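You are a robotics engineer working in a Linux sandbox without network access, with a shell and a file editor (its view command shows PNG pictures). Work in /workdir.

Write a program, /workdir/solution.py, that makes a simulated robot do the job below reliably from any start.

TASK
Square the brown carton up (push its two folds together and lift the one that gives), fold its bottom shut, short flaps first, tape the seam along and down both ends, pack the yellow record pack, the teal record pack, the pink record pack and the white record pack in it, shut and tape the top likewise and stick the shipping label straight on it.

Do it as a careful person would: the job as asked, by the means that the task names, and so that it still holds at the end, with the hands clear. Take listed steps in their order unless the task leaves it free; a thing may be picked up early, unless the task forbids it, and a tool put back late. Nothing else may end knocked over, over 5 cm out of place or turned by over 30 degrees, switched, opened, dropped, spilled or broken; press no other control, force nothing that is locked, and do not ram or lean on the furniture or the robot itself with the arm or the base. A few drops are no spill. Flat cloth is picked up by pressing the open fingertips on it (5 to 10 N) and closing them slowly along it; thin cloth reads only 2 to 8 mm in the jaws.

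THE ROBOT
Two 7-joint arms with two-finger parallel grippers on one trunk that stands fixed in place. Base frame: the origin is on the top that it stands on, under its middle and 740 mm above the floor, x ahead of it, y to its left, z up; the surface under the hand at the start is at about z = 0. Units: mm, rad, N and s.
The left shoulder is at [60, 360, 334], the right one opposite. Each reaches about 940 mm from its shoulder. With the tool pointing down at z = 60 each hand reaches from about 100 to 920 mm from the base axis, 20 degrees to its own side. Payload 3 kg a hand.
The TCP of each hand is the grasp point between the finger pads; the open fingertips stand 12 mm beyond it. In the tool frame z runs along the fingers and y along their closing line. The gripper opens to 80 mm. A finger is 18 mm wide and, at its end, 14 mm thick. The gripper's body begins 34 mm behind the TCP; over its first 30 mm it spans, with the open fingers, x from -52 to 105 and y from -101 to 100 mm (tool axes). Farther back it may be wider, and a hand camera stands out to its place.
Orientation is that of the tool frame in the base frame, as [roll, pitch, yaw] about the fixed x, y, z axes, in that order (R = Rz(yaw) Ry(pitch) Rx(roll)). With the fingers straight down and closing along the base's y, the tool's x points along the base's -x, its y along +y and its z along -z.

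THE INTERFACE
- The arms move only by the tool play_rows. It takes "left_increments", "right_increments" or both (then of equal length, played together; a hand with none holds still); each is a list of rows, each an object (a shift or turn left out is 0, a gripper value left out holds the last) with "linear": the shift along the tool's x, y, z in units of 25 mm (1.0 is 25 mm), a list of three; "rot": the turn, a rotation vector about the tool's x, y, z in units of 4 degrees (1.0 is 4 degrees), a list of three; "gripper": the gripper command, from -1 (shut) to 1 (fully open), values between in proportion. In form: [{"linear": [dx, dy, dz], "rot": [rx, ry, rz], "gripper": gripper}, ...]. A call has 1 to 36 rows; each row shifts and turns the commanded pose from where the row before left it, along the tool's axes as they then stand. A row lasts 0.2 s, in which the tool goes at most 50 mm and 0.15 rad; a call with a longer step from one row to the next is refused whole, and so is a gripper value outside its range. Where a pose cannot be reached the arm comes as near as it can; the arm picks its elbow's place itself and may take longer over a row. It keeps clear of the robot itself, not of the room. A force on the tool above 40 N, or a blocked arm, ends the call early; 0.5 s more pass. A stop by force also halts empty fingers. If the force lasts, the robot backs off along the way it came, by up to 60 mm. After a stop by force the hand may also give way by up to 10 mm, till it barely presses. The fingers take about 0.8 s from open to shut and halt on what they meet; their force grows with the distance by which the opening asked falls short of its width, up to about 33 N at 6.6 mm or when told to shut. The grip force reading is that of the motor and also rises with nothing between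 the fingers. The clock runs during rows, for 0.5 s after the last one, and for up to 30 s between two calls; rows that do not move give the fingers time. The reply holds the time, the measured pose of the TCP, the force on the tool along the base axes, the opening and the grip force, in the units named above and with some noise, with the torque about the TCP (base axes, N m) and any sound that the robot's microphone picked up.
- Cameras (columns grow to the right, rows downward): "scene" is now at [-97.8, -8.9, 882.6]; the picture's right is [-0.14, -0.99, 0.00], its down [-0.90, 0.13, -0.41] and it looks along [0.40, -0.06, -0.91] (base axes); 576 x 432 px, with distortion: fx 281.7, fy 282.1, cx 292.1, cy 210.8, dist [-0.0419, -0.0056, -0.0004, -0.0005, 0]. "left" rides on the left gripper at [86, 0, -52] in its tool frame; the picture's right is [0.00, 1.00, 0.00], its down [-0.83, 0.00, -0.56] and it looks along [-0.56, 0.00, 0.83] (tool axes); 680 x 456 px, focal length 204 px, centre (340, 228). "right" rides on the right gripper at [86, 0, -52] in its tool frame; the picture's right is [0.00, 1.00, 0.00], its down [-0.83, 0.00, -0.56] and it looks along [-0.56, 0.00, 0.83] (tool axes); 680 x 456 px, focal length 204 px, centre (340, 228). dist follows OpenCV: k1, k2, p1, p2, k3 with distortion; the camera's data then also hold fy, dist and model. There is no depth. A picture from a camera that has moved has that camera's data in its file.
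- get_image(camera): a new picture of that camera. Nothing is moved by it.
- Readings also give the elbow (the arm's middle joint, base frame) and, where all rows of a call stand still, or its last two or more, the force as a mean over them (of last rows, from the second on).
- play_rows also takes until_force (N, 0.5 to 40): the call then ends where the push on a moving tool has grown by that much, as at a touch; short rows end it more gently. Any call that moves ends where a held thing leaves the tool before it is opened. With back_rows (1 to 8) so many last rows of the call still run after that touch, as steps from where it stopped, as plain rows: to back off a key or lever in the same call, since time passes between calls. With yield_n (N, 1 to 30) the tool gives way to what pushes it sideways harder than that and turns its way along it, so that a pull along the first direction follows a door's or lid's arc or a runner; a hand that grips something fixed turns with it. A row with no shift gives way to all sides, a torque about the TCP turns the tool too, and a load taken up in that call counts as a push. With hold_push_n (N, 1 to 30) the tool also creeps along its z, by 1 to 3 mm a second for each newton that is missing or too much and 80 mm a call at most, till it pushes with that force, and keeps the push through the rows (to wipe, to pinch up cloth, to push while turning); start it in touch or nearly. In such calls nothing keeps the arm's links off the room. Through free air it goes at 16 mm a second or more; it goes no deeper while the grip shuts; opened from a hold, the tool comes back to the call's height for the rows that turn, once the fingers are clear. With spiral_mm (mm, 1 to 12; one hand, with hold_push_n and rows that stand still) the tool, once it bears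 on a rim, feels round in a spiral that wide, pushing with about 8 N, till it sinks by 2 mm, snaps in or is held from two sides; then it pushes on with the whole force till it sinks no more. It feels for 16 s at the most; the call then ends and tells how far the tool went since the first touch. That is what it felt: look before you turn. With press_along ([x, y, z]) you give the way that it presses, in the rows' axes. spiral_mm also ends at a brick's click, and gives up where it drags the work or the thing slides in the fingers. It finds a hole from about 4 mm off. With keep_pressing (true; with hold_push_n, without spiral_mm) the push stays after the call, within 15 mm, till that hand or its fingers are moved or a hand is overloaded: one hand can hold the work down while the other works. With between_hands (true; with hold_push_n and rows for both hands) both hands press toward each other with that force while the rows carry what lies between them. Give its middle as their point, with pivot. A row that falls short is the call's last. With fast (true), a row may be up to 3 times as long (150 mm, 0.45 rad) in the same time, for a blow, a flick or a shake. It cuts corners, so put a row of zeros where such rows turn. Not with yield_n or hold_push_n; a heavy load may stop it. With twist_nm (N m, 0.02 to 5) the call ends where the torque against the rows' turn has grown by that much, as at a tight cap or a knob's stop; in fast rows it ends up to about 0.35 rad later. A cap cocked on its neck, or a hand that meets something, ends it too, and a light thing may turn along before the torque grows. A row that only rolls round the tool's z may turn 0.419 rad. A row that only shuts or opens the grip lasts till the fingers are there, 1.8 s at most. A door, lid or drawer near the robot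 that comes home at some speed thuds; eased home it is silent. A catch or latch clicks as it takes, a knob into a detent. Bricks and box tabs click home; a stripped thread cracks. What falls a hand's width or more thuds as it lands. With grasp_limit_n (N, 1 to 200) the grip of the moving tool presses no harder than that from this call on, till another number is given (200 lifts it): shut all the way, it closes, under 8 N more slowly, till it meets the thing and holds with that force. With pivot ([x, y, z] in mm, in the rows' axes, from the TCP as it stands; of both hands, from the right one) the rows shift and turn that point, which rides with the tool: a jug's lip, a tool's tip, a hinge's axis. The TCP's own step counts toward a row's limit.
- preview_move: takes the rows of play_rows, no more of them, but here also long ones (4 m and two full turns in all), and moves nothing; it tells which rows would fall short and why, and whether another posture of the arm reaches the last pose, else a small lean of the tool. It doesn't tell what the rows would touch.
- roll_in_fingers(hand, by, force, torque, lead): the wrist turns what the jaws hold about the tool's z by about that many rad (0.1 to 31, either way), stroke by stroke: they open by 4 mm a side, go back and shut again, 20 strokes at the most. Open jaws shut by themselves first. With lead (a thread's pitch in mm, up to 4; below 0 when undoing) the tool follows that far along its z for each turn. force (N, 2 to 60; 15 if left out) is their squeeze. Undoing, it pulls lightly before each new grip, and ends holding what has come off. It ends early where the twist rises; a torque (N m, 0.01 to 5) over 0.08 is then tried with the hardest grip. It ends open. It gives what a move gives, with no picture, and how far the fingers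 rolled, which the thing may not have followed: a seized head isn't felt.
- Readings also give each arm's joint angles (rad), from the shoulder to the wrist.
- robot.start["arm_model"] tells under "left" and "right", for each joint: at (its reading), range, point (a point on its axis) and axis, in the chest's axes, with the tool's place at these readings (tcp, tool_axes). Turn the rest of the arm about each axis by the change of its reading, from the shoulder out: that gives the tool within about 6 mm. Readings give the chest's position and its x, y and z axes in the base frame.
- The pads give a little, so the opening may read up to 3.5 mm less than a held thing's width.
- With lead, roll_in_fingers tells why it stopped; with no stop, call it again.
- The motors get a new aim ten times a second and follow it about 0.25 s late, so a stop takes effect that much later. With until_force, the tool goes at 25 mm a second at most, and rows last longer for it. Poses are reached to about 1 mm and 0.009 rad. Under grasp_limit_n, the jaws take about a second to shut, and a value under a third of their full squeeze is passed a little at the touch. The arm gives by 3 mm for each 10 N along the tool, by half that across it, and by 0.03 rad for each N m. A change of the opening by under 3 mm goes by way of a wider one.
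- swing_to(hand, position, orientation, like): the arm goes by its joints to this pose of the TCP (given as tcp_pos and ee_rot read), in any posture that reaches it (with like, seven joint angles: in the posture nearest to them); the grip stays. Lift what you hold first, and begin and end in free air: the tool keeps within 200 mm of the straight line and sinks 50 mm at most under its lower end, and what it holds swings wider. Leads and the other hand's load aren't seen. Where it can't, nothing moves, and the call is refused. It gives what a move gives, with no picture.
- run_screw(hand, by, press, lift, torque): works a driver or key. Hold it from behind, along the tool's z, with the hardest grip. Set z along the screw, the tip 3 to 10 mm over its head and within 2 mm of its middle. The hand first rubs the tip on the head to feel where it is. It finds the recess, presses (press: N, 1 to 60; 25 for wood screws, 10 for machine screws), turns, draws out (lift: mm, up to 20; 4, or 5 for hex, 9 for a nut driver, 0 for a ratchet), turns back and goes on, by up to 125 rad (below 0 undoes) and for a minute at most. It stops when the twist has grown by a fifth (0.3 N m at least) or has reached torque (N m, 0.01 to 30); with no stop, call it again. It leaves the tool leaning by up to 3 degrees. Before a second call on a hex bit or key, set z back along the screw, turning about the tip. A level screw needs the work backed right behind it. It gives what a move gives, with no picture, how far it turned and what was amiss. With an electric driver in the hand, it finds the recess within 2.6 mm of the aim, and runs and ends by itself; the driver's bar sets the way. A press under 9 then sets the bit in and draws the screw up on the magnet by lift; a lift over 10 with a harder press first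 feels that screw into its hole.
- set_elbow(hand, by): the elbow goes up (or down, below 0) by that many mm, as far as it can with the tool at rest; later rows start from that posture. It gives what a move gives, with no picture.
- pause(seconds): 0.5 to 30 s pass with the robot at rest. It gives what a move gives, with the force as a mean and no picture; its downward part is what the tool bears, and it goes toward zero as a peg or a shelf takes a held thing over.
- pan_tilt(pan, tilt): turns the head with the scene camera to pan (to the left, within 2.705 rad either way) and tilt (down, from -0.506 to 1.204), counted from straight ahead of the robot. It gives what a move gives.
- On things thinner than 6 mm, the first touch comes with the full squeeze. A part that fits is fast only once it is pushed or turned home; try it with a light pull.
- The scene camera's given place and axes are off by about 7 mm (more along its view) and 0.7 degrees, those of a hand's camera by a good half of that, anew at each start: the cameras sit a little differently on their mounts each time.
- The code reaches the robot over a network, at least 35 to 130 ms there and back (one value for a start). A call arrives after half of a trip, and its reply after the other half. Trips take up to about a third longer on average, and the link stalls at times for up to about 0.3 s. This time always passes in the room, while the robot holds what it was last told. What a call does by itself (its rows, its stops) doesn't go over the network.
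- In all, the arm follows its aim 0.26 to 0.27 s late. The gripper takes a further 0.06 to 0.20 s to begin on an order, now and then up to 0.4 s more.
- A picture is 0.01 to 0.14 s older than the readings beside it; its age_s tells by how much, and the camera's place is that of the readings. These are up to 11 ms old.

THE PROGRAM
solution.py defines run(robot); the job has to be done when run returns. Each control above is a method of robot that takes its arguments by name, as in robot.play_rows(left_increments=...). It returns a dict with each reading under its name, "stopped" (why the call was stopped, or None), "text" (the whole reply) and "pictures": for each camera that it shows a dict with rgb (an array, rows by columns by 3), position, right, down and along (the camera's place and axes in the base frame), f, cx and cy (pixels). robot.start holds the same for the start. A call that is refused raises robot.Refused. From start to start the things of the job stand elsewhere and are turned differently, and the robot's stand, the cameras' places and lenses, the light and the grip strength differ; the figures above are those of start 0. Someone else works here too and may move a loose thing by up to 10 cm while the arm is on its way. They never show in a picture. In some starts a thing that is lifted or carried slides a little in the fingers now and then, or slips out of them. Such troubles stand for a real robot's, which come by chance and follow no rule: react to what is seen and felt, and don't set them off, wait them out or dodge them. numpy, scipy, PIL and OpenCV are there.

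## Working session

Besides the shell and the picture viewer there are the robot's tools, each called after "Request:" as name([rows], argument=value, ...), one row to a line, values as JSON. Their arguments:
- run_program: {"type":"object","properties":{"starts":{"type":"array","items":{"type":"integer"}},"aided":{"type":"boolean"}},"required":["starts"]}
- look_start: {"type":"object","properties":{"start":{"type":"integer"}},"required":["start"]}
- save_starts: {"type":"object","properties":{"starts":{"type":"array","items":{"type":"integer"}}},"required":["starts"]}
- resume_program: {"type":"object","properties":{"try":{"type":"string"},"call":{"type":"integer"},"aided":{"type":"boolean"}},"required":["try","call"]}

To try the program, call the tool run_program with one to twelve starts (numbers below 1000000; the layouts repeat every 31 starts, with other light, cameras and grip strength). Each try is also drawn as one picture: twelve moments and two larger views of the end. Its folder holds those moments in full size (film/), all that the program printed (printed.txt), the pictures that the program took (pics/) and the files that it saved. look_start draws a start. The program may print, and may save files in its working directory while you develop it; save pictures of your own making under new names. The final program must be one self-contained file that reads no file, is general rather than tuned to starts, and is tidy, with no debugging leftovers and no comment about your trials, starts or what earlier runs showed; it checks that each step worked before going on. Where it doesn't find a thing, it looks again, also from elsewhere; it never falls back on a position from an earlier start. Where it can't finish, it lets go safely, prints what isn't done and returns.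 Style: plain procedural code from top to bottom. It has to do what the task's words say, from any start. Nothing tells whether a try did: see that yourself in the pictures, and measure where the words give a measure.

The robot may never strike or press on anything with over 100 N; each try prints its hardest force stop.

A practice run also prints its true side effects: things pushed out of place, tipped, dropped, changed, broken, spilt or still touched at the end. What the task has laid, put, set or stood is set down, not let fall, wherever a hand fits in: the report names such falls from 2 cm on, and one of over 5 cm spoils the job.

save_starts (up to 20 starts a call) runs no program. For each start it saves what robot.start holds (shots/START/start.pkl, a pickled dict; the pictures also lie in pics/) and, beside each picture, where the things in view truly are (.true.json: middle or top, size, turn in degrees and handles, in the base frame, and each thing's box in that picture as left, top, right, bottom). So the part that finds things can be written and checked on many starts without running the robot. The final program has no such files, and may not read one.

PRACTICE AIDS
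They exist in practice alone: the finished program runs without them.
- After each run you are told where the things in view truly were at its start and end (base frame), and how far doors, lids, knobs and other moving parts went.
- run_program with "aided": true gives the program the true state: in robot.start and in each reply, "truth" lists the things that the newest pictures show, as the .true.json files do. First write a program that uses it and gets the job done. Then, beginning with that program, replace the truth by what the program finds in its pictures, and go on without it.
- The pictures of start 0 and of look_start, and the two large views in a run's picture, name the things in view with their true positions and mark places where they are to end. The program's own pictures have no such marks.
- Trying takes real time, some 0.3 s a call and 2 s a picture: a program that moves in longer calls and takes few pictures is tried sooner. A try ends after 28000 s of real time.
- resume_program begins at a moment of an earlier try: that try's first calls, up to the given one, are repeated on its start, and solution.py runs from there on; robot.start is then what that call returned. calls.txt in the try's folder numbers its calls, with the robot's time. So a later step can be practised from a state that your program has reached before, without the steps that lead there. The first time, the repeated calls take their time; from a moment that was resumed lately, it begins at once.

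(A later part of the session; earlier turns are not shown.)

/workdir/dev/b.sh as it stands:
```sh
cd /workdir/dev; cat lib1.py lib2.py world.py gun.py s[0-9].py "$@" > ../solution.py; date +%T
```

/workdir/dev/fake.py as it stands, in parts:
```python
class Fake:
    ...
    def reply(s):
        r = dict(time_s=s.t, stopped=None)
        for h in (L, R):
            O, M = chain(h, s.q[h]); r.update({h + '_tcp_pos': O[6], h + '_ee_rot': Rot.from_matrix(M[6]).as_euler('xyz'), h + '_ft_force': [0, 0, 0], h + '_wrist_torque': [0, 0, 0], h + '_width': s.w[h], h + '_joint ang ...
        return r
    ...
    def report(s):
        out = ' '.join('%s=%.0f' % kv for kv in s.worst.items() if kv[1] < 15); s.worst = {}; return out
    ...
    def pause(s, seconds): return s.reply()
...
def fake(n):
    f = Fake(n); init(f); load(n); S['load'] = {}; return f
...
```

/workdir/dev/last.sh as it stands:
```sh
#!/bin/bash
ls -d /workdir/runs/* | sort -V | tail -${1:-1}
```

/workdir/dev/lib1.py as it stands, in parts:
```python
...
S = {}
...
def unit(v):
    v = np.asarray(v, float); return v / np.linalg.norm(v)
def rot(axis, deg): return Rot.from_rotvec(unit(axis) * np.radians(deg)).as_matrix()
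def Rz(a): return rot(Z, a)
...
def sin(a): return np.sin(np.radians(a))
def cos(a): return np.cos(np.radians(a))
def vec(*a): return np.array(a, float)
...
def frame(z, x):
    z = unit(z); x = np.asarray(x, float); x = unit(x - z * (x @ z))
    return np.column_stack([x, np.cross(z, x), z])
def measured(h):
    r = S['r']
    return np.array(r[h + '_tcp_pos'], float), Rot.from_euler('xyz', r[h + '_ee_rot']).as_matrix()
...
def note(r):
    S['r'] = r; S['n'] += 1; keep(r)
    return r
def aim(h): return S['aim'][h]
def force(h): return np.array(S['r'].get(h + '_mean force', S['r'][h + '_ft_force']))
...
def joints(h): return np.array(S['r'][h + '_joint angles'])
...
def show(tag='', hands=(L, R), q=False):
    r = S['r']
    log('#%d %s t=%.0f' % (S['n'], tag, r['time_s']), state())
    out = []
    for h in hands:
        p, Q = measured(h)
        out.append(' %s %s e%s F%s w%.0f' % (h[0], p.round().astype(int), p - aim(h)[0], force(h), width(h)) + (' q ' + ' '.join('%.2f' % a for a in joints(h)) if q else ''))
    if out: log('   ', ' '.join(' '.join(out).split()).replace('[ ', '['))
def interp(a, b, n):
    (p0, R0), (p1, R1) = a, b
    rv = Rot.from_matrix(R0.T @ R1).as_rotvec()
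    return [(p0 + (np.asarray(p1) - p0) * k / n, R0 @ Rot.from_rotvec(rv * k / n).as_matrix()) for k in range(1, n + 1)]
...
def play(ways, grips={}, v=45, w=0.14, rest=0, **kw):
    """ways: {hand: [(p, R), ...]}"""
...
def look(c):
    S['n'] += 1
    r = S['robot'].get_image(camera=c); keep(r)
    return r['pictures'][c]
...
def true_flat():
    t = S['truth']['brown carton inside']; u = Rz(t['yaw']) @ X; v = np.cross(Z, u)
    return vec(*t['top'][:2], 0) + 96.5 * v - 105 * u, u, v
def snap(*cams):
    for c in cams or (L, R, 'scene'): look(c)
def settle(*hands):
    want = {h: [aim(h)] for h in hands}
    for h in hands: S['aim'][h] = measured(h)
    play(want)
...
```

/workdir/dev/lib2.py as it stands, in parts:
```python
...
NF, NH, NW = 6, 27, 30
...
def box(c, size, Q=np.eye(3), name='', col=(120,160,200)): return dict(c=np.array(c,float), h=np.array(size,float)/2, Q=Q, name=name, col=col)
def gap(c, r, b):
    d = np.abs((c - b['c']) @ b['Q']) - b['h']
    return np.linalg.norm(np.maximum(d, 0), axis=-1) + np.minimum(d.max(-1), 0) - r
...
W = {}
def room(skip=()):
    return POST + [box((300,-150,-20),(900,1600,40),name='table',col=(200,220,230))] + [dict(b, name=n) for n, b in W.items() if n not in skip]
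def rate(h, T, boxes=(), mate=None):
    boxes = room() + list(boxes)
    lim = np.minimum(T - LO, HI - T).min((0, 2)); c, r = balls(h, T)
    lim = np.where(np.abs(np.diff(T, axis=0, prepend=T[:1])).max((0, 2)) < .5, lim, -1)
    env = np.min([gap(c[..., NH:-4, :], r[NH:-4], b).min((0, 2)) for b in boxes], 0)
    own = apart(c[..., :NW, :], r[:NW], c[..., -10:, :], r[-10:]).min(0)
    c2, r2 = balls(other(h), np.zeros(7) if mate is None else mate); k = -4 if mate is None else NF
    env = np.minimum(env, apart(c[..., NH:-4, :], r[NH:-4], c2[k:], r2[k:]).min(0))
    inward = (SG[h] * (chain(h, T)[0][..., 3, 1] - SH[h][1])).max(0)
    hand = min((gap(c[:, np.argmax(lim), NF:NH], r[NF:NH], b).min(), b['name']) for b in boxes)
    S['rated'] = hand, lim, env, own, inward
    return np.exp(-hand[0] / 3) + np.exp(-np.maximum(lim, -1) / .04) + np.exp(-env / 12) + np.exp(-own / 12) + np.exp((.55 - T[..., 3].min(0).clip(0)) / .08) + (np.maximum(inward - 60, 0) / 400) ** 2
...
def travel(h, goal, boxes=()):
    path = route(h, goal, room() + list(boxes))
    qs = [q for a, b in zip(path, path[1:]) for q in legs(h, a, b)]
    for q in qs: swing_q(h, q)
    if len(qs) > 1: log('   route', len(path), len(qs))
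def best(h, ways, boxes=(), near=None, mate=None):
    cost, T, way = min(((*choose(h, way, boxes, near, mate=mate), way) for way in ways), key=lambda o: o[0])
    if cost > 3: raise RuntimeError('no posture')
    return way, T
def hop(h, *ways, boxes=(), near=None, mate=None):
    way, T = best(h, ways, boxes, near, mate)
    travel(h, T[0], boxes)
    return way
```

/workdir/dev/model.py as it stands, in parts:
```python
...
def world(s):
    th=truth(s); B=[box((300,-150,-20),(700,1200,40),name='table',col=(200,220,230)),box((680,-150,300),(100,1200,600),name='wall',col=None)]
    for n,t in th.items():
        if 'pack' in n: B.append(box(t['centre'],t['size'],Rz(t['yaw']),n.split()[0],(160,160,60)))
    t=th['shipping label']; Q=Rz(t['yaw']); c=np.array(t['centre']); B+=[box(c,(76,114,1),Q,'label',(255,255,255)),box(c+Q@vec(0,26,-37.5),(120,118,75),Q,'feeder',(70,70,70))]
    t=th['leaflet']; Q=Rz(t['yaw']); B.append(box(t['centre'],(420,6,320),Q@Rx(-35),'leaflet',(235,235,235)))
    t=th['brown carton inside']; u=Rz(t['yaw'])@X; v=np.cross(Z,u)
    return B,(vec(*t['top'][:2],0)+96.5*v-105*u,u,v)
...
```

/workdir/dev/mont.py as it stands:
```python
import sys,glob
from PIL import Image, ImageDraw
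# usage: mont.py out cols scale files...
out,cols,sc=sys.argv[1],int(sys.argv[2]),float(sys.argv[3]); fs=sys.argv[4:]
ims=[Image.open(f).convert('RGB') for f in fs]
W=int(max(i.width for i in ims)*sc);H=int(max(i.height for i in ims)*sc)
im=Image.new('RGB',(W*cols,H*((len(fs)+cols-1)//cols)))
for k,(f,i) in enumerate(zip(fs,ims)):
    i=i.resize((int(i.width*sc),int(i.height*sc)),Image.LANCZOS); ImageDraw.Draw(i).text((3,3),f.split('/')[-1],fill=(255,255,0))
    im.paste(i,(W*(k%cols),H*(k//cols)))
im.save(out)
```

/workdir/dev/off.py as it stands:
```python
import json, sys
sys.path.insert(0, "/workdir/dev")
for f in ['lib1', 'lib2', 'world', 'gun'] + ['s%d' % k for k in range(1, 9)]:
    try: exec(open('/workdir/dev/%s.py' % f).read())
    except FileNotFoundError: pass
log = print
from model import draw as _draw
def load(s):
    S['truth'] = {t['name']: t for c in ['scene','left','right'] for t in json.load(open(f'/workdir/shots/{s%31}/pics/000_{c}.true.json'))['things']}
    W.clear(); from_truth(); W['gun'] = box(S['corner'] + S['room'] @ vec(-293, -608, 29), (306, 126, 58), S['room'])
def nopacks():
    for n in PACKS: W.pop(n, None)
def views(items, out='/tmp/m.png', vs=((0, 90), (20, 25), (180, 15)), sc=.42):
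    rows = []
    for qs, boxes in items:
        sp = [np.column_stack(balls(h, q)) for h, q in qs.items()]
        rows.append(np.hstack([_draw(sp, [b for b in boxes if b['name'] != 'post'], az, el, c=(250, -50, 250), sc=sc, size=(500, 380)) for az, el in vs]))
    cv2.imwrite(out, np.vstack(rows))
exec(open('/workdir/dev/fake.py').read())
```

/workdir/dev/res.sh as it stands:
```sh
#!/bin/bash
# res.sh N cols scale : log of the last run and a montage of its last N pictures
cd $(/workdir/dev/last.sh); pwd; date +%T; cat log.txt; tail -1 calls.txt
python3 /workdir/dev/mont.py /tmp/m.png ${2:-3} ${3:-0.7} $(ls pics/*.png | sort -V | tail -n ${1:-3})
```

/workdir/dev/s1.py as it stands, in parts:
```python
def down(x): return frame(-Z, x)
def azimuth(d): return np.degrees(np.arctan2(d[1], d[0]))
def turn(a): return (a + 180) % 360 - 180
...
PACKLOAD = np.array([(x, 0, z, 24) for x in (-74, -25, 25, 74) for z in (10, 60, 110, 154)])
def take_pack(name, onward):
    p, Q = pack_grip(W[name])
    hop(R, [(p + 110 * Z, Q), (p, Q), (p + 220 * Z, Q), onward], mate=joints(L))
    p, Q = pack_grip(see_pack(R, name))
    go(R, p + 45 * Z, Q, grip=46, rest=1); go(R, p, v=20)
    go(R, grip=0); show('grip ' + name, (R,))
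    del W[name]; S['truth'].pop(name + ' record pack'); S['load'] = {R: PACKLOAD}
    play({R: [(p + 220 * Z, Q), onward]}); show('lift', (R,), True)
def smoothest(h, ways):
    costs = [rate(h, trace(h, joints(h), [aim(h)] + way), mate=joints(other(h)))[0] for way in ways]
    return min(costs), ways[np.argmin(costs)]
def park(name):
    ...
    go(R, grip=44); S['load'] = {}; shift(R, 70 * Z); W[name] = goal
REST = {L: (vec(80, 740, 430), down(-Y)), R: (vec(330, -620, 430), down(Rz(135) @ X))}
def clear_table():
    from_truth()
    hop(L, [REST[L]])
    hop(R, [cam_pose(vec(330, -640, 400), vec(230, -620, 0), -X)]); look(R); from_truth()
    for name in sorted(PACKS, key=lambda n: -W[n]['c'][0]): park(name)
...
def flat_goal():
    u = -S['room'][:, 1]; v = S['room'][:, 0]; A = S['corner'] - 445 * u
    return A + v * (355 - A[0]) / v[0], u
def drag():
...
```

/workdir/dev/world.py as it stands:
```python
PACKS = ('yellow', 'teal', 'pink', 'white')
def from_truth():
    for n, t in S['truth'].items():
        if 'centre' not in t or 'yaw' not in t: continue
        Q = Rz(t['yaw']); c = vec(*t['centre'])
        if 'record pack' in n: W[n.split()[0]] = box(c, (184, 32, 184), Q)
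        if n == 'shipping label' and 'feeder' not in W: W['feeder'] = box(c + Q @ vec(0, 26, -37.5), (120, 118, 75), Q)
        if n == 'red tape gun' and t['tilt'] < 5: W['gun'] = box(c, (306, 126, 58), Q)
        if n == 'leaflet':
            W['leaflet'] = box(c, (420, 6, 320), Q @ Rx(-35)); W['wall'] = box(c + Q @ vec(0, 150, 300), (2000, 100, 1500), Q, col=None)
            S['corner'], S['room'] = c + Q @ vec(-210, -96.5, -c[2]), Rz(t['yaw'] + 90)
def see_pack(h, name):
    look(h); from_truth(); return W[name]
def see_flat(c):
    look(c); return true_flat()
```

View /tmp/m.png

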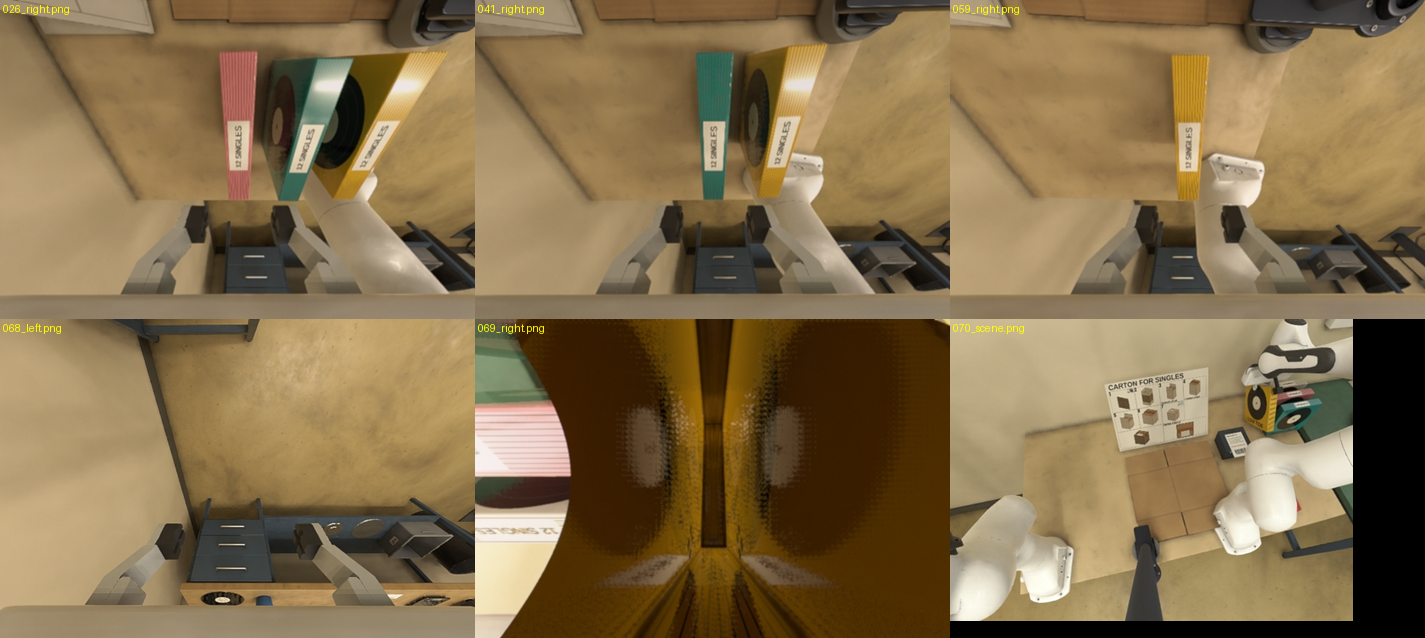

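```bash
cd /workdir/dev; python3 - <<'E'
s=open('lib2.py').read()
s=s.replace("""    hand = min((gap(c[:, np.argmax(lim), NF:NH], r[NF:NH], b).min(), b['name']) for b in boxes)""","""    hand = min((gap(c[:, np.argmax(lim), NF:NH], r[NF:NH], b).min(), b['name']) for b in room())""")
s=s.replace("env = np.min([gap(c[..., NH:-4, :], r[NH:-4], b).min((0, 2)) for b in boxes], 0)","env = np.min([gap(c[..., k:-4, :], r[k:-4], b).min((0, 2)) for k, some in ((NH, room()), (NW + 3, boxes)) for b in some], 0)").replace("    boxes = room() + list(boxes)\n    lim =","    lim =")
open('lib2.py','w').write(s)
s=open('s1.py').read()
s=s.replace("REST = {L: (vec(80, 740, 430), down(-Y)), R: (vec(330, -620, 430), down(Rz(135) @ X))}","REST = {L: vec(-1.4, -.1, 0, 2.1, 0, 1.15, -.6), R: vec(-.9, -.5, 0, 2.2, 0, 1.4, -.6)}")
s=s.replace("hop(L, [REST[L]])","travel(L, REST[L])")
s=s.replace("def take_pack(name, onward):\n","def lifted(p): return vec(max(p[0], 290), p[1], 392)\ndef take_pack(name, onward):\n").replace("(p + 220 * Z, Q), onward","(p + 20 * Z, Q), (lifted(p), Q), onward")
open('s1.py','w').write(s)
E
cat > s2.py <<'E'
EDGE = vec(-9, 0, 11.5)
def both(poses): return {h: [p[h] for p in poses] for h in (L, R)}
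def at_folds(B, u, alpha, beta, push, rise=0):
    """Hand poses with a fingertip edge in each fold, the front wall raised by alpha and the right wall by beta about their crease B."""
    spare = max(0, 1 - (alpha + beta) / 90); out = {}
    for h, side, long, low, up, lean in ((L, -u, 210, alpha, beta, 8), (R, u, 180, beta, alpha, 12)):
        lean = min(up + lean * spare, 45, 24 + 1.6 * low)
        Q = frame(-Z * cos(lean) - side * sin(lean), side)
        tip = B + long * (cos(low) * side + sin(low) * Z) - push * side + (rise - .7) * Z
        out[h] = tip - Q @ EDGE, Q
    return out
def opening(theta): return np.interp(theta, (12, 40, 134), (0, 18, 62)), theta - np.interp(theta, (12, 40, 134), (0, 18, 62))
def pinch(u): return (force(R) - force(L)) @ u / 2
def close_in(u, d, **kw): return play({L: [(aim(L)[0] + d * u, aim(L)[1])], R: [(aim(R)[0] - d * u, aim(R)[1])]}, **kw)
def square():
    A, u, v = see_flat('scene'); B = A + 210 * u + 20 * v + 4 * Z
    bend = [(*opening(t), np.interp(t, (10, 35, 90, 134), (7, 2.5, 1.5, -2))) for t in (2, 4, 7, 10, 13, 17, 22, 28, 35, 45, 55, 65, 78, 90, 102, 114, 125, 134)]
    bend += [(52, 66, -1), (40, 64, 0), (28, 66, 0), (17, 72, 0), (7, 78, 0)]
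    plan = both([at_folds(B, u, 0, 2, -20, 60), at_folds(B, u, 0, 2, -12)] + [at_folds(B, u, *k) for k in bend])
    for h in (L, R): hop(h, plan[h])
    play(both([at_folds(B, u, 0, 2, -12, 12)]), {L: 0, R: 0}); settle(L, R)
    want = at_folds(B, u, 0, 2, -9); play(both([want]), v=4, rest=2); show('down')
    close_in(u, 22, until_force=5, v=1.5); show('touch')
    bias = {h: (aim(h)[0] - at_folds(B, u, 0, 2, 0)[h][0]) @ u * u + (aim(h)[0] - measured(h)[0]) * Z for h in (L, R)}; log(bias)
    def shifted(*k): return {h: (p + bias[h], Q) for h, (p, Q) in at_folds(B, u, *k).items()}
    play(both([shifted(0, 2, -2), shifted(0, 2, 7)]), v=2, rest=2); show('push'); log([measured(h)[0] + measured(h)[1] @ EDGE for h in (L, R)])
    for a, b in ((1, 4), (4, 7), (7, 10), (10, 14), (14, 18), (18, 21), (21, 23)):
        play(both([shifted(*k) for k in bend[a:b]]), v=4 if a < 5 else 10, w=.05, rest=2); show(bend[b - 1])
        if b in (4, 14, 18, 23): look('scene')
    play({L: [(aim(L)[0] - 12 * u - 8 * Z, aim(L)[1])], R: [(aim(R)[0] + 15 * u + 5 * Z, aim(R)[1])]}, v=3); show('off')
    play({L: [(aim(L)[0] - 70 * u + 60 * Z, aim(L)[1])], R: [(aim(R)[0] + 60 * u + 20 * Z, aim(R)[1])]}, {L: 80, R: 80}); show('away')
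def at_walls(c, Q, half):
    """Hand poses with the open fingertips on the two end walls of a carton at c with axes Q."""
    x = Q @ unit(S['camera side'])
    return {h: (c - s * (half + 12) * Q[:, 0], frame(s * Q[:, 0], x)) for h, s in ((L, 1), (R, -1))}
def low_point(Q): return np.abs(Q[2]) @ vec(109, 197, 94)
def stand_up():
    c, Q = see_lying('scene'); u = Q[:, 0]; S['camera side'] = vec(0, -1, 1)
    goal = S['corner'] + S['room'] @ vec(0, 135, 0); goal[0] = 370; spin = turn(azimuth(-S['room'][:, 1]) - azimuth(u))
    poses = [(c, Q), (c + 12 * Z, Q)]
    for a in range(0, 91, 15):
        P = Rz(spin) @ rot(u, -a) @ Q; poses.append((goal + (low_point(P) + 12) * Z, P))
    plan = both([at_walls(c + 40 * Z, Q, 160), at_walls(c, Q, 130)] + [at_walls(*k, 109) for k in poses])
    for h in (L, R):
        way, T = best(h, [plan[h]], [box(p, (218, 394, 188), P) for p, P in poses[2:]], joints(h)); travel(h, T[0], [box(c, (230, 394, 188), Q)])
    play(both([at_walls(c, Q, 122)]), rest=1); show('near')
    close_in(u, 25, until_force=4, v=2); show('touch')
    half = (aim(R)[0] - aim(L)[0]) @ u / 2 - 12 - 3; log(half)
    play(both([at_walls(c, Q, half)]), rest=2); show('pinch')
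    play(both([at_walls(*k, half) for k in poses[1:3]]), v=25, rest=2); show('moved')
    play(both([at_walls(*k, half) for k in poses[3:]]), v=25, w=.1, rest=2); show('rolled', q=True)
    play(both([at_walls(poses[-1][0] - 12 * Z, poses[-1][1], half)]), v=3, rest=2); show('down')
    close_in(u, -25, v=5); show('open')
E
cat >> world.py <<'E'
def see_lying(c):
    look(c)
    if 'fake' in S: A, u = flat_goal(); return A + 114 * u + 94 * Z, Rz(azimuth(u))
    t = S['truth']['brown carton']; Q = Rz(t['yaw']); th = 180 - S['truth']['brown carton back wall']['now']
    return vec(*t['centre'][:2], 94) + 90 * cos(th) * Q[:, 0], Q
E
python3 - <<'E'
s=open('/workdir/dev/world.py').read()
s=s.replace("    look(c); return true_flat()","""    look(c)
    if S.get('fake') == 2: A, u = flat_goal(); return A, u, np.cross(Z, u)
    return true_flat()""")
open('/workdir/dev/world.py','w').write(s)
E
cat > /tmp/t.py <<'E'
exec(open('/workdir/dev/off.py').read())
import time
for s in (25,7,12,13,1,4):
    f=fake(s); t=time.time(); nopacks(); S['fake']=2; f.q=dict(REST); note(f.reply())
    try: square(); print(s, f.report()); stand_up(); print(s, f.report(), 't=%.0f n=%d cpu %.0f'%(f.t,S['n'],time.time()-t))
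    except RuntimeError as e: print(s,'ERR',e)
E
python3 /tmp/t.py | grep -v "^#\|^    [lr] \|^{\|^\[" | cut -c1-175
```

```text
   choose left cost 0.12 hand 13 table lim 0.23 env 174 own 124 in 8 -0.4 0.1 -0.0 2.8 0.5 0.4 -2.4 -> -0.6 0.3 0.1 2.6 0.8 0.7 -2.8
   choose right cost 0.11 hand 16 leaflet lim 0.35 env 122 own 222 in 117 0.0 0.5 0.8 2.4 -0.8 0.3 -0.2 -> 0.2 0.7 0.9 1.8 -0.7 0.8 -0.1
   route 4 3
25 l:table=5
   choose left cost 0.29 hand 6 table lim 0.31 env 38 own 108 in -20 -0.3 0.8 -0.6 2.1 0.8 2.1 -0.8 -> 0.2 0.2 -0.6 2.7 1.2 1.8 1.0
   route 3 2
   choose right cost 0.19 hand 15 table lim 0.44 env 48 own 181 in 113 0.0 0.8 0.8 2.2 2.2 0.9 -0.9 -> -0.5 0.5 1.1 2.6 2.0 1.0 0.9
94.0
25 l:table=6 t=66 n=35 cpu 1
   choose left cost 0.12 hand 13 table lim 0.23 env 174 own 124 in 8 -0.4 0.1 -0.0 2.8 0.5 0.4 -2.4 -> -0.6 0.3 0.1 2.6 0.8 0.7 -2.8
   choose right cost 4.69 hand -5 leaflet lim 0.35 env 89 own 222 in 126 0.1 0.5 0.7 2.4 -0.6 0.3 -0.3 -> 0.3 0.6 0.9 1.9 -0.6 0.8 -0.2
7 ERR no posture
   choose left cost 0.14 hand 13 table lim 0.15 env 177 own 97 in 3 0.1 0.0 -0.2 2.9 0.6 0.3 -2.4 -> -0.1 0.3 -0.2 2.7 1.1 0.7 -2.9
   choose right cost 0.11 hand 11 leaflet lim 0.30 env 137 own 153 in 102 -0.0 0.4 0.7 2.6 -0.5 0.1 -0.5 -> 0.0 0.5 1.0 2.1 -0.5 0.7 -0.2
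   route 3 2
12 liml=15 l:table=5 r:leaflet=13
   choose left cost 0.24 hand 6 table lim 0.25 env 80 own 108 in -7 -0.3 0.6 -0.5 2.3 0.9 2.0 -0.7 -> 0.1 0.1 -0.2 2.8 1.4 1.6 1.1
   route 3 2
   choose right cost 0.17 hand 15 table lim 0.28 env 47 own 154 in 96 0.1 0.6 0.7 2.4 2.2 1.2 -0.8 -> -0.3 0.1 0.6 2.7 1.9 1.4 1.0
94.00000000000001
12 l:table=6 t=63 n=34 cpu 1
   choose left cost 0.10 hand 21 table lim 0.35 env 175 own 165 in -22 -0.5 0.2 -0.1 2.7 0.4 0.4 -2.5 -> -0.7 0.4 -0.0 2.5 0.6 0.8 -2.9
   choose right cost 0.16 hand 21 leaflet lim 0.46 env 118 own 277 in 164 0.0 0.8 0.9 2.1 -1.0 0.5 0.0 -> 0.4 0.9 1.0 1.5 -0.8 1.0 -0.0
   route 3 2
13 l:table=14
   choose left cost 0.27 hand 15 table lim 0.44 env 24 own 150 in -48 -0.5 0.8 -0.6 1.9 0.8 2.2 -0.7 -> -0.0 0.3 -0.6 2.6 1.0 1.9 1.0
   route 3 2
   choose right cost 0.22 hand 15 table lim 0.46 env 43 own 232 in 131 0.0 1.1 1.0 1.9 2.2 0.7 -1.0 -> -0.6 1.2 1.4 2.3 2.0 0.4 0.5
94.0
13  t=63 n=34 cpu 1
   choose left cost 0.14 hand 13 table lim 0.15 env 176 own 102 in 5 -0.1 0.0 -0.1 2.9 0.7 0.3 -2.3 -> -0.3 0.3 -0.1 2.7 1.1 0.7 -2.9
   choose right cost 1.08 hand -0 leaflet lim 0.44 env 123 own 185 in 94 -0.0 0.4 0.7 2.5 -0.4 0.2 -0.6 -> 0.2 0.5 0.9 2.1 -0.4 0.7 -0.4
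   route 3 2
1 liml=15 l:table=5 r:leaflet=1
   choose left cost 0.25 hand 6 table lim 0.19 env 72 own 99 in -19 -0.5 0.6 -0.4 2.3 0.9 1.9 -0.7 -> -0.2 0.1 -0.1 2.8 1.4 1.6 1.0
   route 3 2
   choose right cost 0.19 hand 15 table lim 0.35 env 39 own 190 in 121 0.2 0.6 0.5 2.3 2.1 1.2 -0.7 -> -0.0 0.2 0.4 2.7 1.9 1.4 1.1
94.00000000000003
1 l:table=6 t=63 n=34 cpu 1
   choose left cost 0.12 hand 13 table lim 0.18 env 176 own 108 in 3 -0.1 0.1 -0.1 2.9 0.6 0.3 -2.4 -> -0.3 0.3 -0.1 2.7 0.9 0.7 -2.9
   choose right cost 0.09 hand 37 leaflet lim 0.24 env 144 own 177 in 98 -0.0 0.4 0.8 2.5 -0.7 0.2 -0.2 -> 0.0 0.6 1.0 2.0 -0.7 0.8 -0.1
   route 3 2
4 l:table=5
   choose left cost 0.25 hand 6 table lim 0.29 env 63 own 105 in 3 -0.2 0.7 -0.6 2.2 0.9 2.1 -0.8 -> 0.2 0.1 -0.5 2.7 1.3 1.7 1.0
   route 3 2
   choose right cost 0.16 hand 15 table lim 0.34 env 57 own 142 in 58 -0.2 0.9 1.0 2.3 2.2 0.9 -1.0 -> -0.9 0.6 1.3 2.7 1.9 1.0 0.9
93.99999999999994
4 l:table=6 t=64 n=34 cpu 1
```

```bash
cd /workdir/dev; sed -i "s/S\['corner'\] - 445 \* u/S['corner'] - 465 * u/" s1.py; sed -i 's/at_folds(B, u, 0, 2, -20, 60)/at_folds(B, u, 0, 2, -12, 60)/' s2.py; sed -n 38,42p ../runs/033_start25/calls.txt
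cat > e1.py <<'E'
def main(robot):
    look('scene'); from_truth(); W['gun'] = box((158, -598, 29), (306, 126, 58), Rz(-2))
    for n, x in (('white', 512), ('pink', 452), ('teal', 392)): W[n] = box((x, -750, 92), (184, 32, 184), Rz(90))
    travel(L, REST[L]); park('yellow'); drag(); square(); snap(L, R); stand_up(); snap()
E
./b.sh e1.py
```

```text
38 75.5 s play_rows
39 76.8 s play_rows
40 77.8 s play_rows
41 79.6 s swing_to
42 82.0 s swing_to
14:03:40
```

Request:
resume_program(try="033_start25", call=40, aided=true)

```text
start 25: the program ran to its end; ended at 198 s after 69 calls; force stops 1, the hardest at 48 N; side effects: ds carton right is still touched; picture: runs/034_start25/film.png
truly, at the start (base frame, mm): yellow record pack middle [139.0, 155.0, 92.0], turned -88.0 degrees; brown carton inside top [117.0, -90.0, 94.0], turned -90.0 degrees; teal record pack middle [219.0, 159.0, 92.0], turned -91.0 degrees; pink record pack middle [299.0, 155.0, 92.0], turned -90.0 degrees; white record pack middle [379.0, 159.0, 92.0], turned -92.0 degrees; shipping label middle [324.0, -470.0, 75.0], turned -90.0 degrees; leaflet middle [540.0, -180.0, 133.0], turned -90.0 degrees; brown carton back top flap middle [363.0, -270.0, 12.0], turned to 0.0 degrees (shut 90.0, open 0.0); brown carton front top flap middle [363.0, -90.0, 2.0], turned to 0.0 degrees (shut 90.0, open 0.0); brown carton left top flap middle [359.0, -75.0, 9.0], turned to 0.0 degrees (shut 90.0, open 0.0); label feeder middle [350.0, -470.0, 38.0], turned -90.0 degrees; brown carton back wall middle [214.0, -270.0, 12.0], turned to 178.0 degrees (shut 90.0, open 0.0)
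truly, at the end (base frame, mm): brown carton middle [369.0, 201.0, 2.0], turned -88.0 degrees; yellow record pack middle [513.0, -609.0, 92.0], turned 180.0 degrees; teal record pack middle [391.0, -750.0, 92.0], turned 90.0 degrees; pink record pack middle [452.0, -748.0, 92.0], turned 90.0 degrees; white record pack middle [512.0, -751.0, 92.0], turned -90.0 degrees; shipping label middle [324.0, -470.0, 75.0], turned -90.0 degrees; brown carton left wall middle [366.0, 283.0, 91.0], turned to 74.2 degrees (shut 90.0, open 0.0); brown carton back wall middle [370.0, 152.0, 179.0], turned to 105.8 degrees (shut 90.0, open 0.0); brown carton right wall middle [373.0, 70.0, 90.0], turned to 74.2 degrees (shut 90.0, open 0.0); brown carton left top flap middle [511.0, 288.0, 91.0], turned to 0.0 degrees (shut 90.0, open 0.0); brown carton left bottom flap middle [221.0, 278.0, 91.0], turned to 0.0 degrees (shut 90.0, open 0.0); brown carton back top flap middle [519.0, 157.0, 179.0], turned to -0.9 degrees (shut 90.0, open 0.0); brown carton back bottom flap middle [222.0, 147.0, 179.0], turned to 0.0 degrees (shut 90.0, open 0.0); brown carton right top flap middle [518.0, 75.0, 90.0], turned to -0.0 degrees (shut 90.0, open 0.0); brown carton right bottom flap middle [228.0, 65.0, 90.0], turned to 0.3 degrees (shut 90.0, open 0.0); brown carton front top flap middle [517.0, 206.0, 2.0], turned to 0.1 degrees (shut 90.0, open 0.0)
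truly, parts that move: brown carton back top flap turns from 90 (shut) to 0 (open) degrees: 0 at the start, -1.3 to 0 on the way, -0.9 at the end; brown carton front top flap turns from 90 (shut) to 0 (open) degrees: 0 at the start, 0 to 0.1 on the way, 0.1 at the end; brown carton left top flap turns from 90 (shut) to 0 (open) degrees: 0 at the start, 0 to 0 on the way, 0 at the end; brown carton back wall turns from 90 (shut) to 0 (open) degrees: 178 at the start, 46.4 to 178 on the way, 105.8 at the end; brown carton back bottom flap turns from 90 (shut) to 0 (open) degrees: 0 at the start, 0 to 0 on the way, 0 at the end; brown carton left wall turns from 90 (shut) to 0 (open) degrees: 2 at the start, 2 to 133.6 on the way, 74.2 at the end; brown carton left bottom flap turns from 90 (shut) to 0 (open) degrees: 0 at the start, 0 to 0 on the way, 0 at the end; brown carton front bottom flap turns from 90 (shut) to 0 (open) degrees: 0 at the start, 0 to 0.5 on the way, 0.5 at the end
```

```bash
cd /workdir/dev; ./res.sh 9 3 0.7 | cut -c1-170 | grep -v "choose\|route" | tail -70
```

```text
/workdir/runs/034_start25
14:07:46
#10 grip yellow t=92 carton [214 -90   2] y-90 t0 fB=0 fT=0 lB=0 lT=0 lw=2
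    r [138 155 172] e[-1. -0.2 -0.3] F[0.3 0.1 0.2] w32
#11 lift t=97 carton [214 -90   2] y-90 t0 bT=0 fT=0 lT=0 lw=2
    r [399 -121 400] e[-0.6 -0.7 0.5] F[0.9 0.4 -4.2] w32 q -1.01 1.22 2.17 2.26 -0.91 1.76 0.38
   cost 0.29
#13 over t=103 carton [214 -90   2] y-90 t0 bT=0
    r [513 -610 178] e[1.2 -0.4 -0.1] F[0.1 0.5 -3.9] w32 q -1.77 0.49 1.27 2.29 -0.67 0.82 -0.04
#14 down t=105 carton [214 -90   2] y-90 t0 bT=0
    r [512 -609 172] e[0.7 0.8 0.1] F[0.5 -0.1 -5.7] w32
#22 touch t=119 carton [214 -90   2] y-90 t0 bT=0 bw=178 fB=0 fT=0 lB=0 lT=0 lw=2
    l [294 -71 27] e[-0.3 -0.7 -0. ] F[-0.8 0.3 1.3] w80
#23 press t=120 carton [214 -90   2] y-90 t0 bT=0 bw=178 fB=0 fT=0 lB=0 lT=0 lw=2
    l [294 -71 26] e[-0.1 -0.6 2.6] F[-1.9 0.4 7.6] w80
#24 drag t=122 carton [212 -51   2] y-86 t0 bT=0 bw=178 fB=0 fT=0 lB=0 lT=0 lw=2
    l [294 -24 26] e[0.2 -1.3 2.5] F[-0.2 -3.2 7.9] w80
#25 drag t=123 carton [222  89   2] y-83 t0 bB=0 bT=-1 bw=178 fB=0 fT=0 lB=0 lT=0 lw=2
    l [305 120 26] e[1.7 -1.8 2.1] F[0.1 -3.8 8. ] w80
#26 drag t=125 carton [232 236   2] y-85 t0 bB=0 bT=-1 bw=178 fB=0 fT=0 lB=0 lT=0 lw=2
    l [314 265 26] e[1.7 -0.7 2.1] F[-0.6 -3.9 9.1] w80
#27 drag t=127 carton [238 369   2] y-76 t0 bB=0 bT=-1 bw=178 fB=0 fT=0 lB=0 lT=0 lw=2
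    l [321 411 26] e[-0.2 1. 2.7] F[0.8 -2.7 5.7] w80
#28 drag t=130 carton [352 378   2] y-83 t0 bB=0 bT=-1 bw=178 fB=0 fT=0 lB=0 lT=0 lw=2
    l [427 411 25] e[0.5 1.2 0.8] F[-1.7 -0.1 1.7] w80
(array([339., 481.,   0.]), array([ 0.1, -1. ,  0. ]), array([ 1. ,  0.1, -0. ])) (array([355., 495.,   0.]), array([-0., -1., -0.]))
#38 down t=146 carton [352 378   2] y-83 t0 bB=0 bT=-1 bw=178 fB=0 fT=0 lB=0 lT=0 lw=2
    l [357 504 13] e[0.5 0.8 -0.5] F[-0.1 -0. 0. ] w0 r [408 77 19] e[-1.2 0.3 0.4] F[-0.2 0. -0.2] w0
#39 touch t=149 carton [353 377   2] y-83 t0 bB=0 bT=-1 bw=178 fB=0 fT=0 lB=0 lT=0 lw=2
    l [358 494 12] e[0.5 0. -0.9] F[-0.3 0.4 0.5] w0 r [408 85 19] e[0.3 -0. -0.1] F[0. -1. -0.4] w0
{'left': array([-0. ,  0. ,  0.9]), 'right': array([ 0. , -0. ,  0.1])}
#40 push t=151 carton [353 377   2] y-83 t0 bB=0 bT=-1 bw=178 fB=0 fT=0 lB=0 lT=0 lw=2
    l [359 494 12] e[0.4 6.4 -1.5] F[-2.4 17.2 -0.4] w0 r [408 86 18] e[1.4 -6.6 -1.1] F[1.9 -17.1 0.2] w0
[array([360.2, 483. ,   2.6]), array([407. ,  96.7,   8.4])]
#41 (np.float64(0.0), np.float64(10.0), np.float64(7.0)) t=154 carton [353 377   8] y-83 t4 bB=0 bT=-1 bw=178 fB=0 fT=0 lB=0 lT=0 lw=2
    l [358 495 11] e[0.2 6.4 -1.2] F[-2. 18.7 -2.4] w0 r [408 87 43] e[1.6 -7.9 -1.4] F[2.1 -19. 0.9] w0
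#43 (np.float64(6.428571428571429), np.float64(15.571428571428571), np.float64(4.84)) t=157 carton [353 379  30] y-83 t3 bB=0 bT=-1 bw=178 fB=0 fT=0 lB=0 lT=0 lw=2
    l [358 498 35] e[0.1 7.8 -0.3] F[-2.8 20.4 -1.7] w0 r [409 88 59] e[2.4 -8.3 -1.3] F[2.7 -20.4 0.8] w0
#44 (np.float64(20.340425531914892), np.float64(24.659574468085108), np.float64(2.3181818181818183)) t=159 carton [354 371  39] y-83 t20 bB=0 bT=-1 bw=135 fB=0 fT=0 lB=0 
    l [360 484 83] e[0.8 2.5 0.3] F[-0.8 7.2 -0.6] w0 r [406 98 84] e[0.6 -3.6 -0.8] F[0.6 -7.3 -0.5] w0
#45 (np.float64(41.40425531914894), np.float64(48.59574468085106), np.float64(1.5)) t=162 carton [356 352  71] y-83 t41 bB=0 bT=-1 bw=90 fB=0 fT=0 lB=0 lT=0 lw=90
    l [365 446 144] e[1.2 1.8 -1.1] F[-0.7 5.2 0.7] w0 r [401 142 142] e[0.2 -1.7 0.4] F[0. -4.3 0.3] w0
#47 (np.float64(62.0), np.float64(72.0), np.float64(-2.0)) t=165 carton [359 323  94] y-82 t62 bB=0 bT=-1 bw=46 fB=0 fT=0 lB=0 lT=0 lw=134 rB=0
    l [370 389 190] e[0.1 -0.1 -1.4] F[-0.2 2.1 -0.5] w0 r [393 202 176] e[-0.5 -1. -0.4] F[0.6 -2.4 -0.8] w0
#49 (28, 66, 0) t=169 carton [354 364  51] y-83 t28 bB=0 bT=-1 bw=86 fB=0 fT=0 lB=0 lT=0 lw=94 rB=0
    l [361 473 103] e[0.6 -0.3 -1.6] F[0.1 1.4 -0.9] w0 r [394 189 175] e[-0.9 -0.5 0.9] F[0.2 -1.1 0.4] w0
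#50 (7, 78, 0) t=172 carton [353 375   2] y-83 t0 bB=0 bT=-1 bw=102 fB=0 fT=0 lB=0 lT=0 lw=78 rB=0
    l [358 496 33] e[0.8 -0.2 -1. ] F[-0.1 0.3 -0.4] w0 r [389 227 191] e[-1. -0.5 1.1] F[0.1 -0.2 -0. ] w0
#52 off t=174 carton [353 375   2] y-83 t0 bB=0 bT=-1 bw=104 fT=0 lB=0 lT=0 lw=76 rB=0 rw=76
    l [357 508 26] e[1.1 -0.1 -0.1] F[-0.2 0.3 -0.4] w0 r [391 212 195] e[-0.8 -0.7 0.7] F[-0.4 -0.2 0. ] w0
#53 away t=175 carton [353 375   2] y-83 t0 bB=0 bT=-1 bw=104 fT=0 lB=0 lT=0 lw=76 rB=0 rw=76
    l [346 577 86] e[-1.4 -0.4 0.4] F[-0.2 0.1 -0.4] w80 r [398 153 216] e[-1.2 0.4 0.9] F[-0.5 0.7 0.2] w79
#61 near t=186 carton [353 375   2] y-83 t0 bB=0 bT=-1 bw=104 fB=0 fT=0 lB=0 lT=0 lw=76 rB=0 rT=0 rw=76
    l [338 486 94] e[-0.9 0.3 -0.1] F[-0.1 0.9 0.1] w80 r [373 221 95] e[0.6 0.8 1.4] F[0.1 0. -0.9] w79
#62 touch t=188 carton [353 375   2] y-83 t0 bB=0 bT=-1 bw=104 fB=0 fT=0 lB=0 lT=0 lw=76 rB=0 rT=0 rw=76
    l [340 484 95] e[-0.1 0. 0.7] F[0.3 -0.1 0.2] w80 r [372 223 95] e[0.5 0.1 1.3] F[-1.3 -0.1 1.1] w79
116.59615384615381
#63 pinch t=189 carton [353 374   2] y-83 t0 bB=0 bT=-1 bw=102 fB=0 fT=0 lB=0 lT=0 lw=78 rB=0 rT=0 rw=78
    l [339 483 94] e[-0.7 1.9 0.5] F[-0.8 3.3 1.2] w80 r [372 226 95] e[0.6 0.2 0.6] F[1.3 -1.9 0.9] w80
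#64 moved t=192 carton [369 183   2] y-89 t0 bB=0 bT=-1 bw=100 fB=0 fT=0 lB=0 lT=0 lw=80 rB=0 rT=0 rw=80
    l [370 293 107] e[-0.1 -0.6 1.3] F[-0.1 0.5 0.3] w80 r [370 37 107] e[-0.4 0.3 0.6] F[-0.3 -1.6 -0.4] w79
#65 rolled t=196 carton [369 197   2] y-88 t0 bB=0 bT=-1 bw=105 fB=0 fT=0 lB=0 lT=0 lw=75 rB=0 rT=0 rw=75
    l [370 293 209] e[0.2 -0.5 -0.4] F[0.2 0.2 -0.4] w80 q 0.21 0.18 -0.65 2.69 1.18 1.79 1.03 r [374 35 216] e[3.8 -1.2 7.5] F[5. -7.7 28.2] w77 q -0.43 0.33 1.00 2.60 2
  #66 STOP stopped in row 3 (right hand): the force on the tool passed its limit at 48 N (the readings are from after the stop); the commanded pose is now the measured on
#66 stop t=197 carton [369 201   2] y-88 t0 bB=0 bT=-1 bw=106 fB=0 fT=0 lB=0 lT=0 lw=74 rB=0 rT=0 rw=74
    l [370 293 206] e[0. 0. 0.] F[-0.5 -0.9 0.6] w80 q 0.21 0.19 -0.65 2.69 1.18 1.80 1.02 r [374 35 216] e[0. 0. 0.] F[1.2 -1.3 6.4] w76 q -0.43 0.33 0.99 2.60 2.04 1.18
ABORT stop
109 197.9 s get_image
```

View /tmp/m.png

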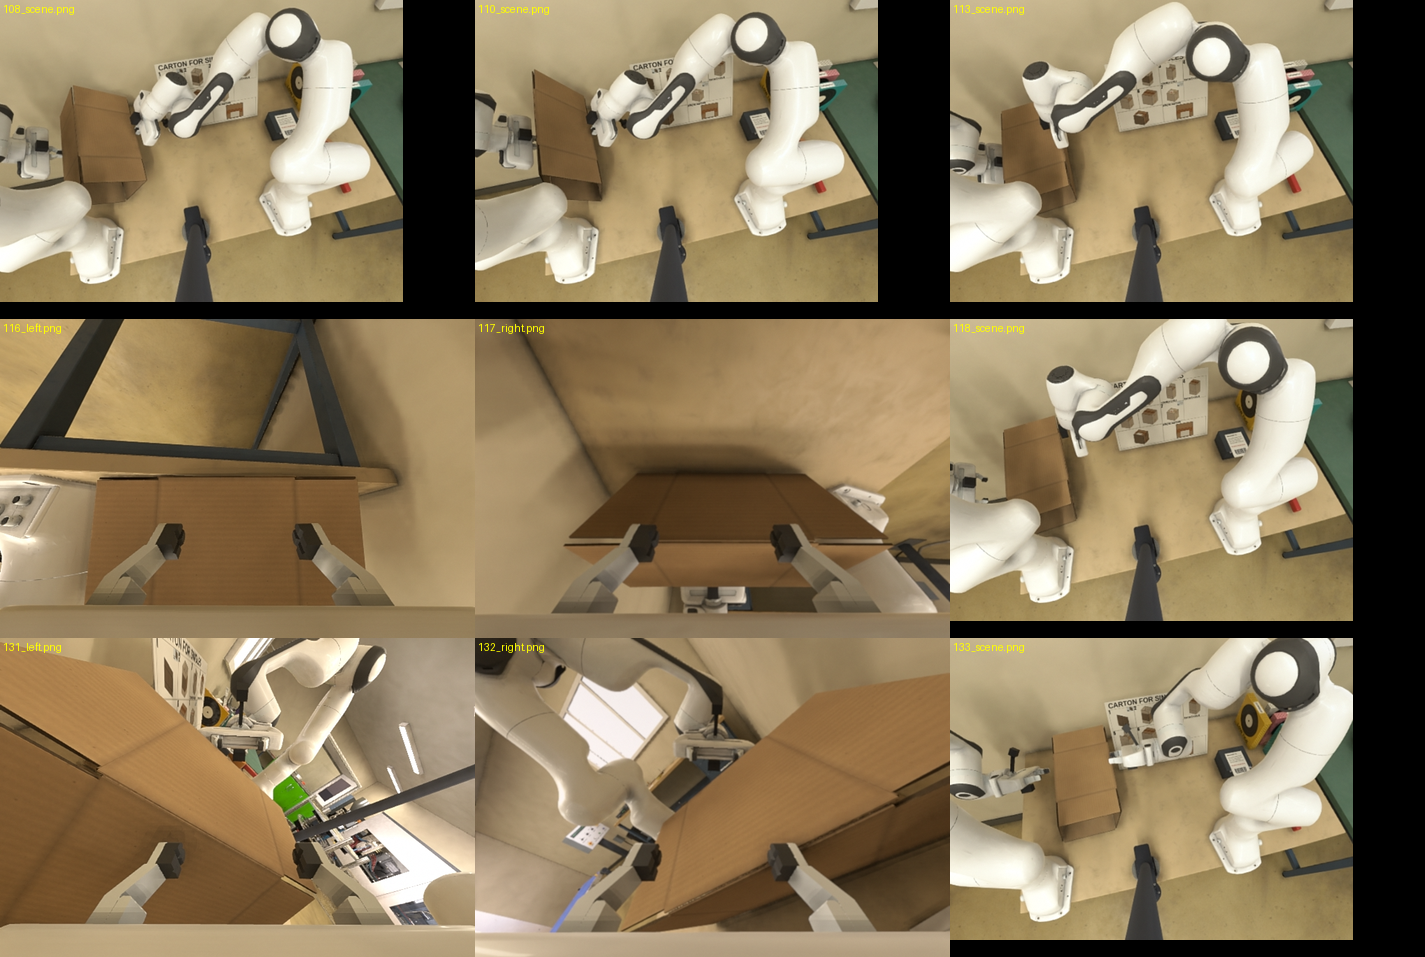

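```bash
cd /workdir/dev
python3 - <<'E'
s=open('s2.py').read()
s=s.replace("""    close_in(u, 25, until_force=4, v=2); show('touch')
    half = (aim(R)[0] - aim(L)[0]) @ u / 2 - 12 - 3; log(half)
    play(both([at_walls(c, Q, half)]), rest=2); show('pinch')
""","""    half = 106
    play(both([at_walls(c, Q, half)]), v=3, rest=2); show('pinch')
""").replace("at_walls(c, Q, 122)","at_walls(c, Q, 128)").replace("at_walls(c, Q, 130)","at_walls(c, Q, 128)")
open('s2.py','w').write(s)
E
cat > s3.py <<'E'
def touching(point, normal, Q, opening=0):
    """Pose in which the fingertips, centred on point, just touch the plane through it."""
    return point - 12 * Q[:, 2] + normal * (9 * abs(normal @ Q[:, 0]) + (opening / 2 + 14) * abs(normal @ Q[:, 1])), Q
def on_flap(hinge, out, angle, radius, Q, opening=0, off=0):
    along = Z * cos(angle) - out * sin(angle); normal = out * cos(angle) + Z * sin(angle)
    return touching(hinge + radius * along + (2 + off) * normal, normal, Q, opening)
def at_short(rim, u, angle, radius, off=0):
    far = np.cross(Z, u)
    return {h: on_flap(rim + 107 * out + 30 * far - 4 * Z, out, angle, radius, frame(-Z - out, far), off=off) for h, out in ((L, -u), (R, u))}
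E
cat >> world.py <<'E'
def see_upright(c):
    look(c); T = S['truth']
    if 'fake' in S: return vec(370, S['corner'][1] + 135, S.get('rim', 300)), -S['room'][:, 1]
    a, b = [vec(*T['brown carton %s wall' % k]['centre']) for k in ('left', 'right')]
    return (a + b) / 2 + 103 * Z, unit((b - a) * (1, 1, 0))
E
cat > e1.py <<'E'
def main(robot):
    look('scene'); from_truth()
    stand_up(); snap(L, R); rim, u = see_upright('scene'); log(rim, u)
    log({k[13:]: (t['centre'], t.get('pivot')) for k, t in S['truth'].items() if 'carton' in k and 'centre' in t})
    close_in(u, -40)
    way = both([at_short(rim, u, 0, 60, 70), at_short(rim, u, 0, 60, 5)] + [at_short(rim, u, a, 55) for a in (30, 60, 90)])
    for h in (L, R): log(smoothest(h, [way[h]])[0])
    play(both([at_short(rim, u, 0, 60, 70), at_short(rim, u, 0, 60, 5)]), {L: 0, R: 0}); show('ready', q=True)
    for a in (15, 30, 45, 60, 75, 90, 97):
        play(both([at_short(rim, u, a, 55)]), v=6, rest=3); show(a)
    snap()
    for k in range(3): pause(8); show('dwell')
    for a in (85, 70, 55, 40, 20):
        play(both([at_short(rim, u, a, 55)]), v=6, rest=3); show(a)
    for k in range(2): pause(10); show('free')
    snap()
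E
./b.sh e1.py
```

```text
14:10:03
```

Request:
resume_program(try="034_start25", call=93, aided=true)

```text
start 25: the program ran to its end; ended at 206 s after 20 calls; force stops 0; side effects: none; picture: runs/035_start25/film.png
truly, at the start (base frame, mm): yellow record pack middle [139.0, 155.0, 92.0], turned -88.0 degrees; brown carton inside top [117.0, -90.0, 94.0], turned -90.0 degrees; teal record pack middle [219.0, 159.0, 92.0], turned -91.0 degrees; pink record pack middle [299.0, 155.0, 92.0], turned -90.0 degrees; white record pack middle [379.0, 159.0, 92.0], turned -92.0 degrees; shipping label middle [324.0, -470.0, 75.0], turned -90.0 degrees; leaflet middle [540.0, -180.0, 133.0], turned -90.0 degrees; brown carton back top flap middle [363.0, -270.0, 12.0], turned to 0.0 degrees (shut 90.0, open 0.0); brown carton front top flap middle [363.0, -90.0, 2.0], turned to 0.0 degrees (shut 90.0, open 0.0); brown carton left top flap middle [359.0, -75.0, 9.0], turned to 0.0 degrees (shut 90.0, open 0.0); label feeder middle [350.0, -470.0, 38.0], turned -90.0 degrees; brown carton back wall middle [214.0, -270.0, 12.0], turned to 178.0 degrees (shut 90.0, open 0.0)
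truly, at the end (base frame, mm): brown carton middle [276.0, 171.0, 194.0], turned -90.0 degrees; yellow record pack middle [513.0, -609.0, 92.0], turned 180.0 degrees; teal record pack middle [391.0, -750.0, 92.0], turned 90.0 degrees; pink record pack middle [452.0, -748.0, 92.0], turned 90.0 degrees; white record pack middle [512.0, -751.0, 92.0], turned -90.0 degrees; shipping label middle [324.0, -470.0, 75.0], turned -90.0 degrees; brown carton right bottom flap middle [367.0, 62.0, 339.0], turned to 0.3 degrees (shut 90.0, open 0.0); brown carton left bottom flap middle [368.0, 275.0, 339.0], turned to 0.0 degrees (shut 90.0, open 0.0); brown carton right wall middle [368.0, 61.0, 194.0], turned to 88.1 degrees (shut 90.0, open 0.0); brown carton left wall middle [368.0, 275.0, 194.0], turned to 88.1 degrees (shut 90.0, open 0.0); brown carton back bottom flap middle [459.0, 165.0, 343.0], turned to 0.0 degrees (shut 90.0, open 0.0); brown carton front bottom flap middle [276.0, 171.0, 343.0], turned to 0.5 degrees (shut 90.0, open 0.0); brown carton back wall middle [459.0, 165.0, 194.0], turned to 91.9 degrees (shut 90.0, open 0.0); brown carton right top flap middle [367.0, 61.0, 49.0], turned to -0.0 degrees (shut 90.0, open 0.0); brown carton left top flap middle [368.0, 275.0, 49.0], turned to 0.0 degrees (shut 90.0, open 0.0); leaflet middle [543.0, -179.0, 133.0], turned -91.0 degrees
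truly, parts that move: brown carton back top flap turns from 90 (shut) to 0 (open) degrees: 0 at the start, -1.3 to 0 on the way, -0.5 at the end; brown carton front top flap turns from 90 (shut) to 0 (open) degrees: 0 at the start, 0 to 0.1 on the way, 0.1 at the end; brown carton left top flap turns from 90 (shut) to 0 (open) degrees: 0 at the start, 0 to 0 on the way, 0 at the end; brown carton back wall turns from 90 (shut) to 0 (open) degrees: 178 at the start, 46.4 to 178 on the way, 91.9 at the end; brown carton back bottom flap turns from 90 (shut) to 0 (open) degrees: 0 at the start, 0 to 0 on the way, 0 at the end; brown carton left wall turns from 90 (shut) to 0 (open) degrees: 2 at the start, 2 to 133.6 on the way, 88.1 at the end; brown carton left bottom flap turns from 90 (shut) to 0 (open) degrees: 0 at the start, 0 to 0 on the way, 0 at the end; brown carton front bottom flap turns from 90 (shut) to 0 (open) degrees: 0 at the start, 0 to 0.5 on the way, 0.5 at the end
```

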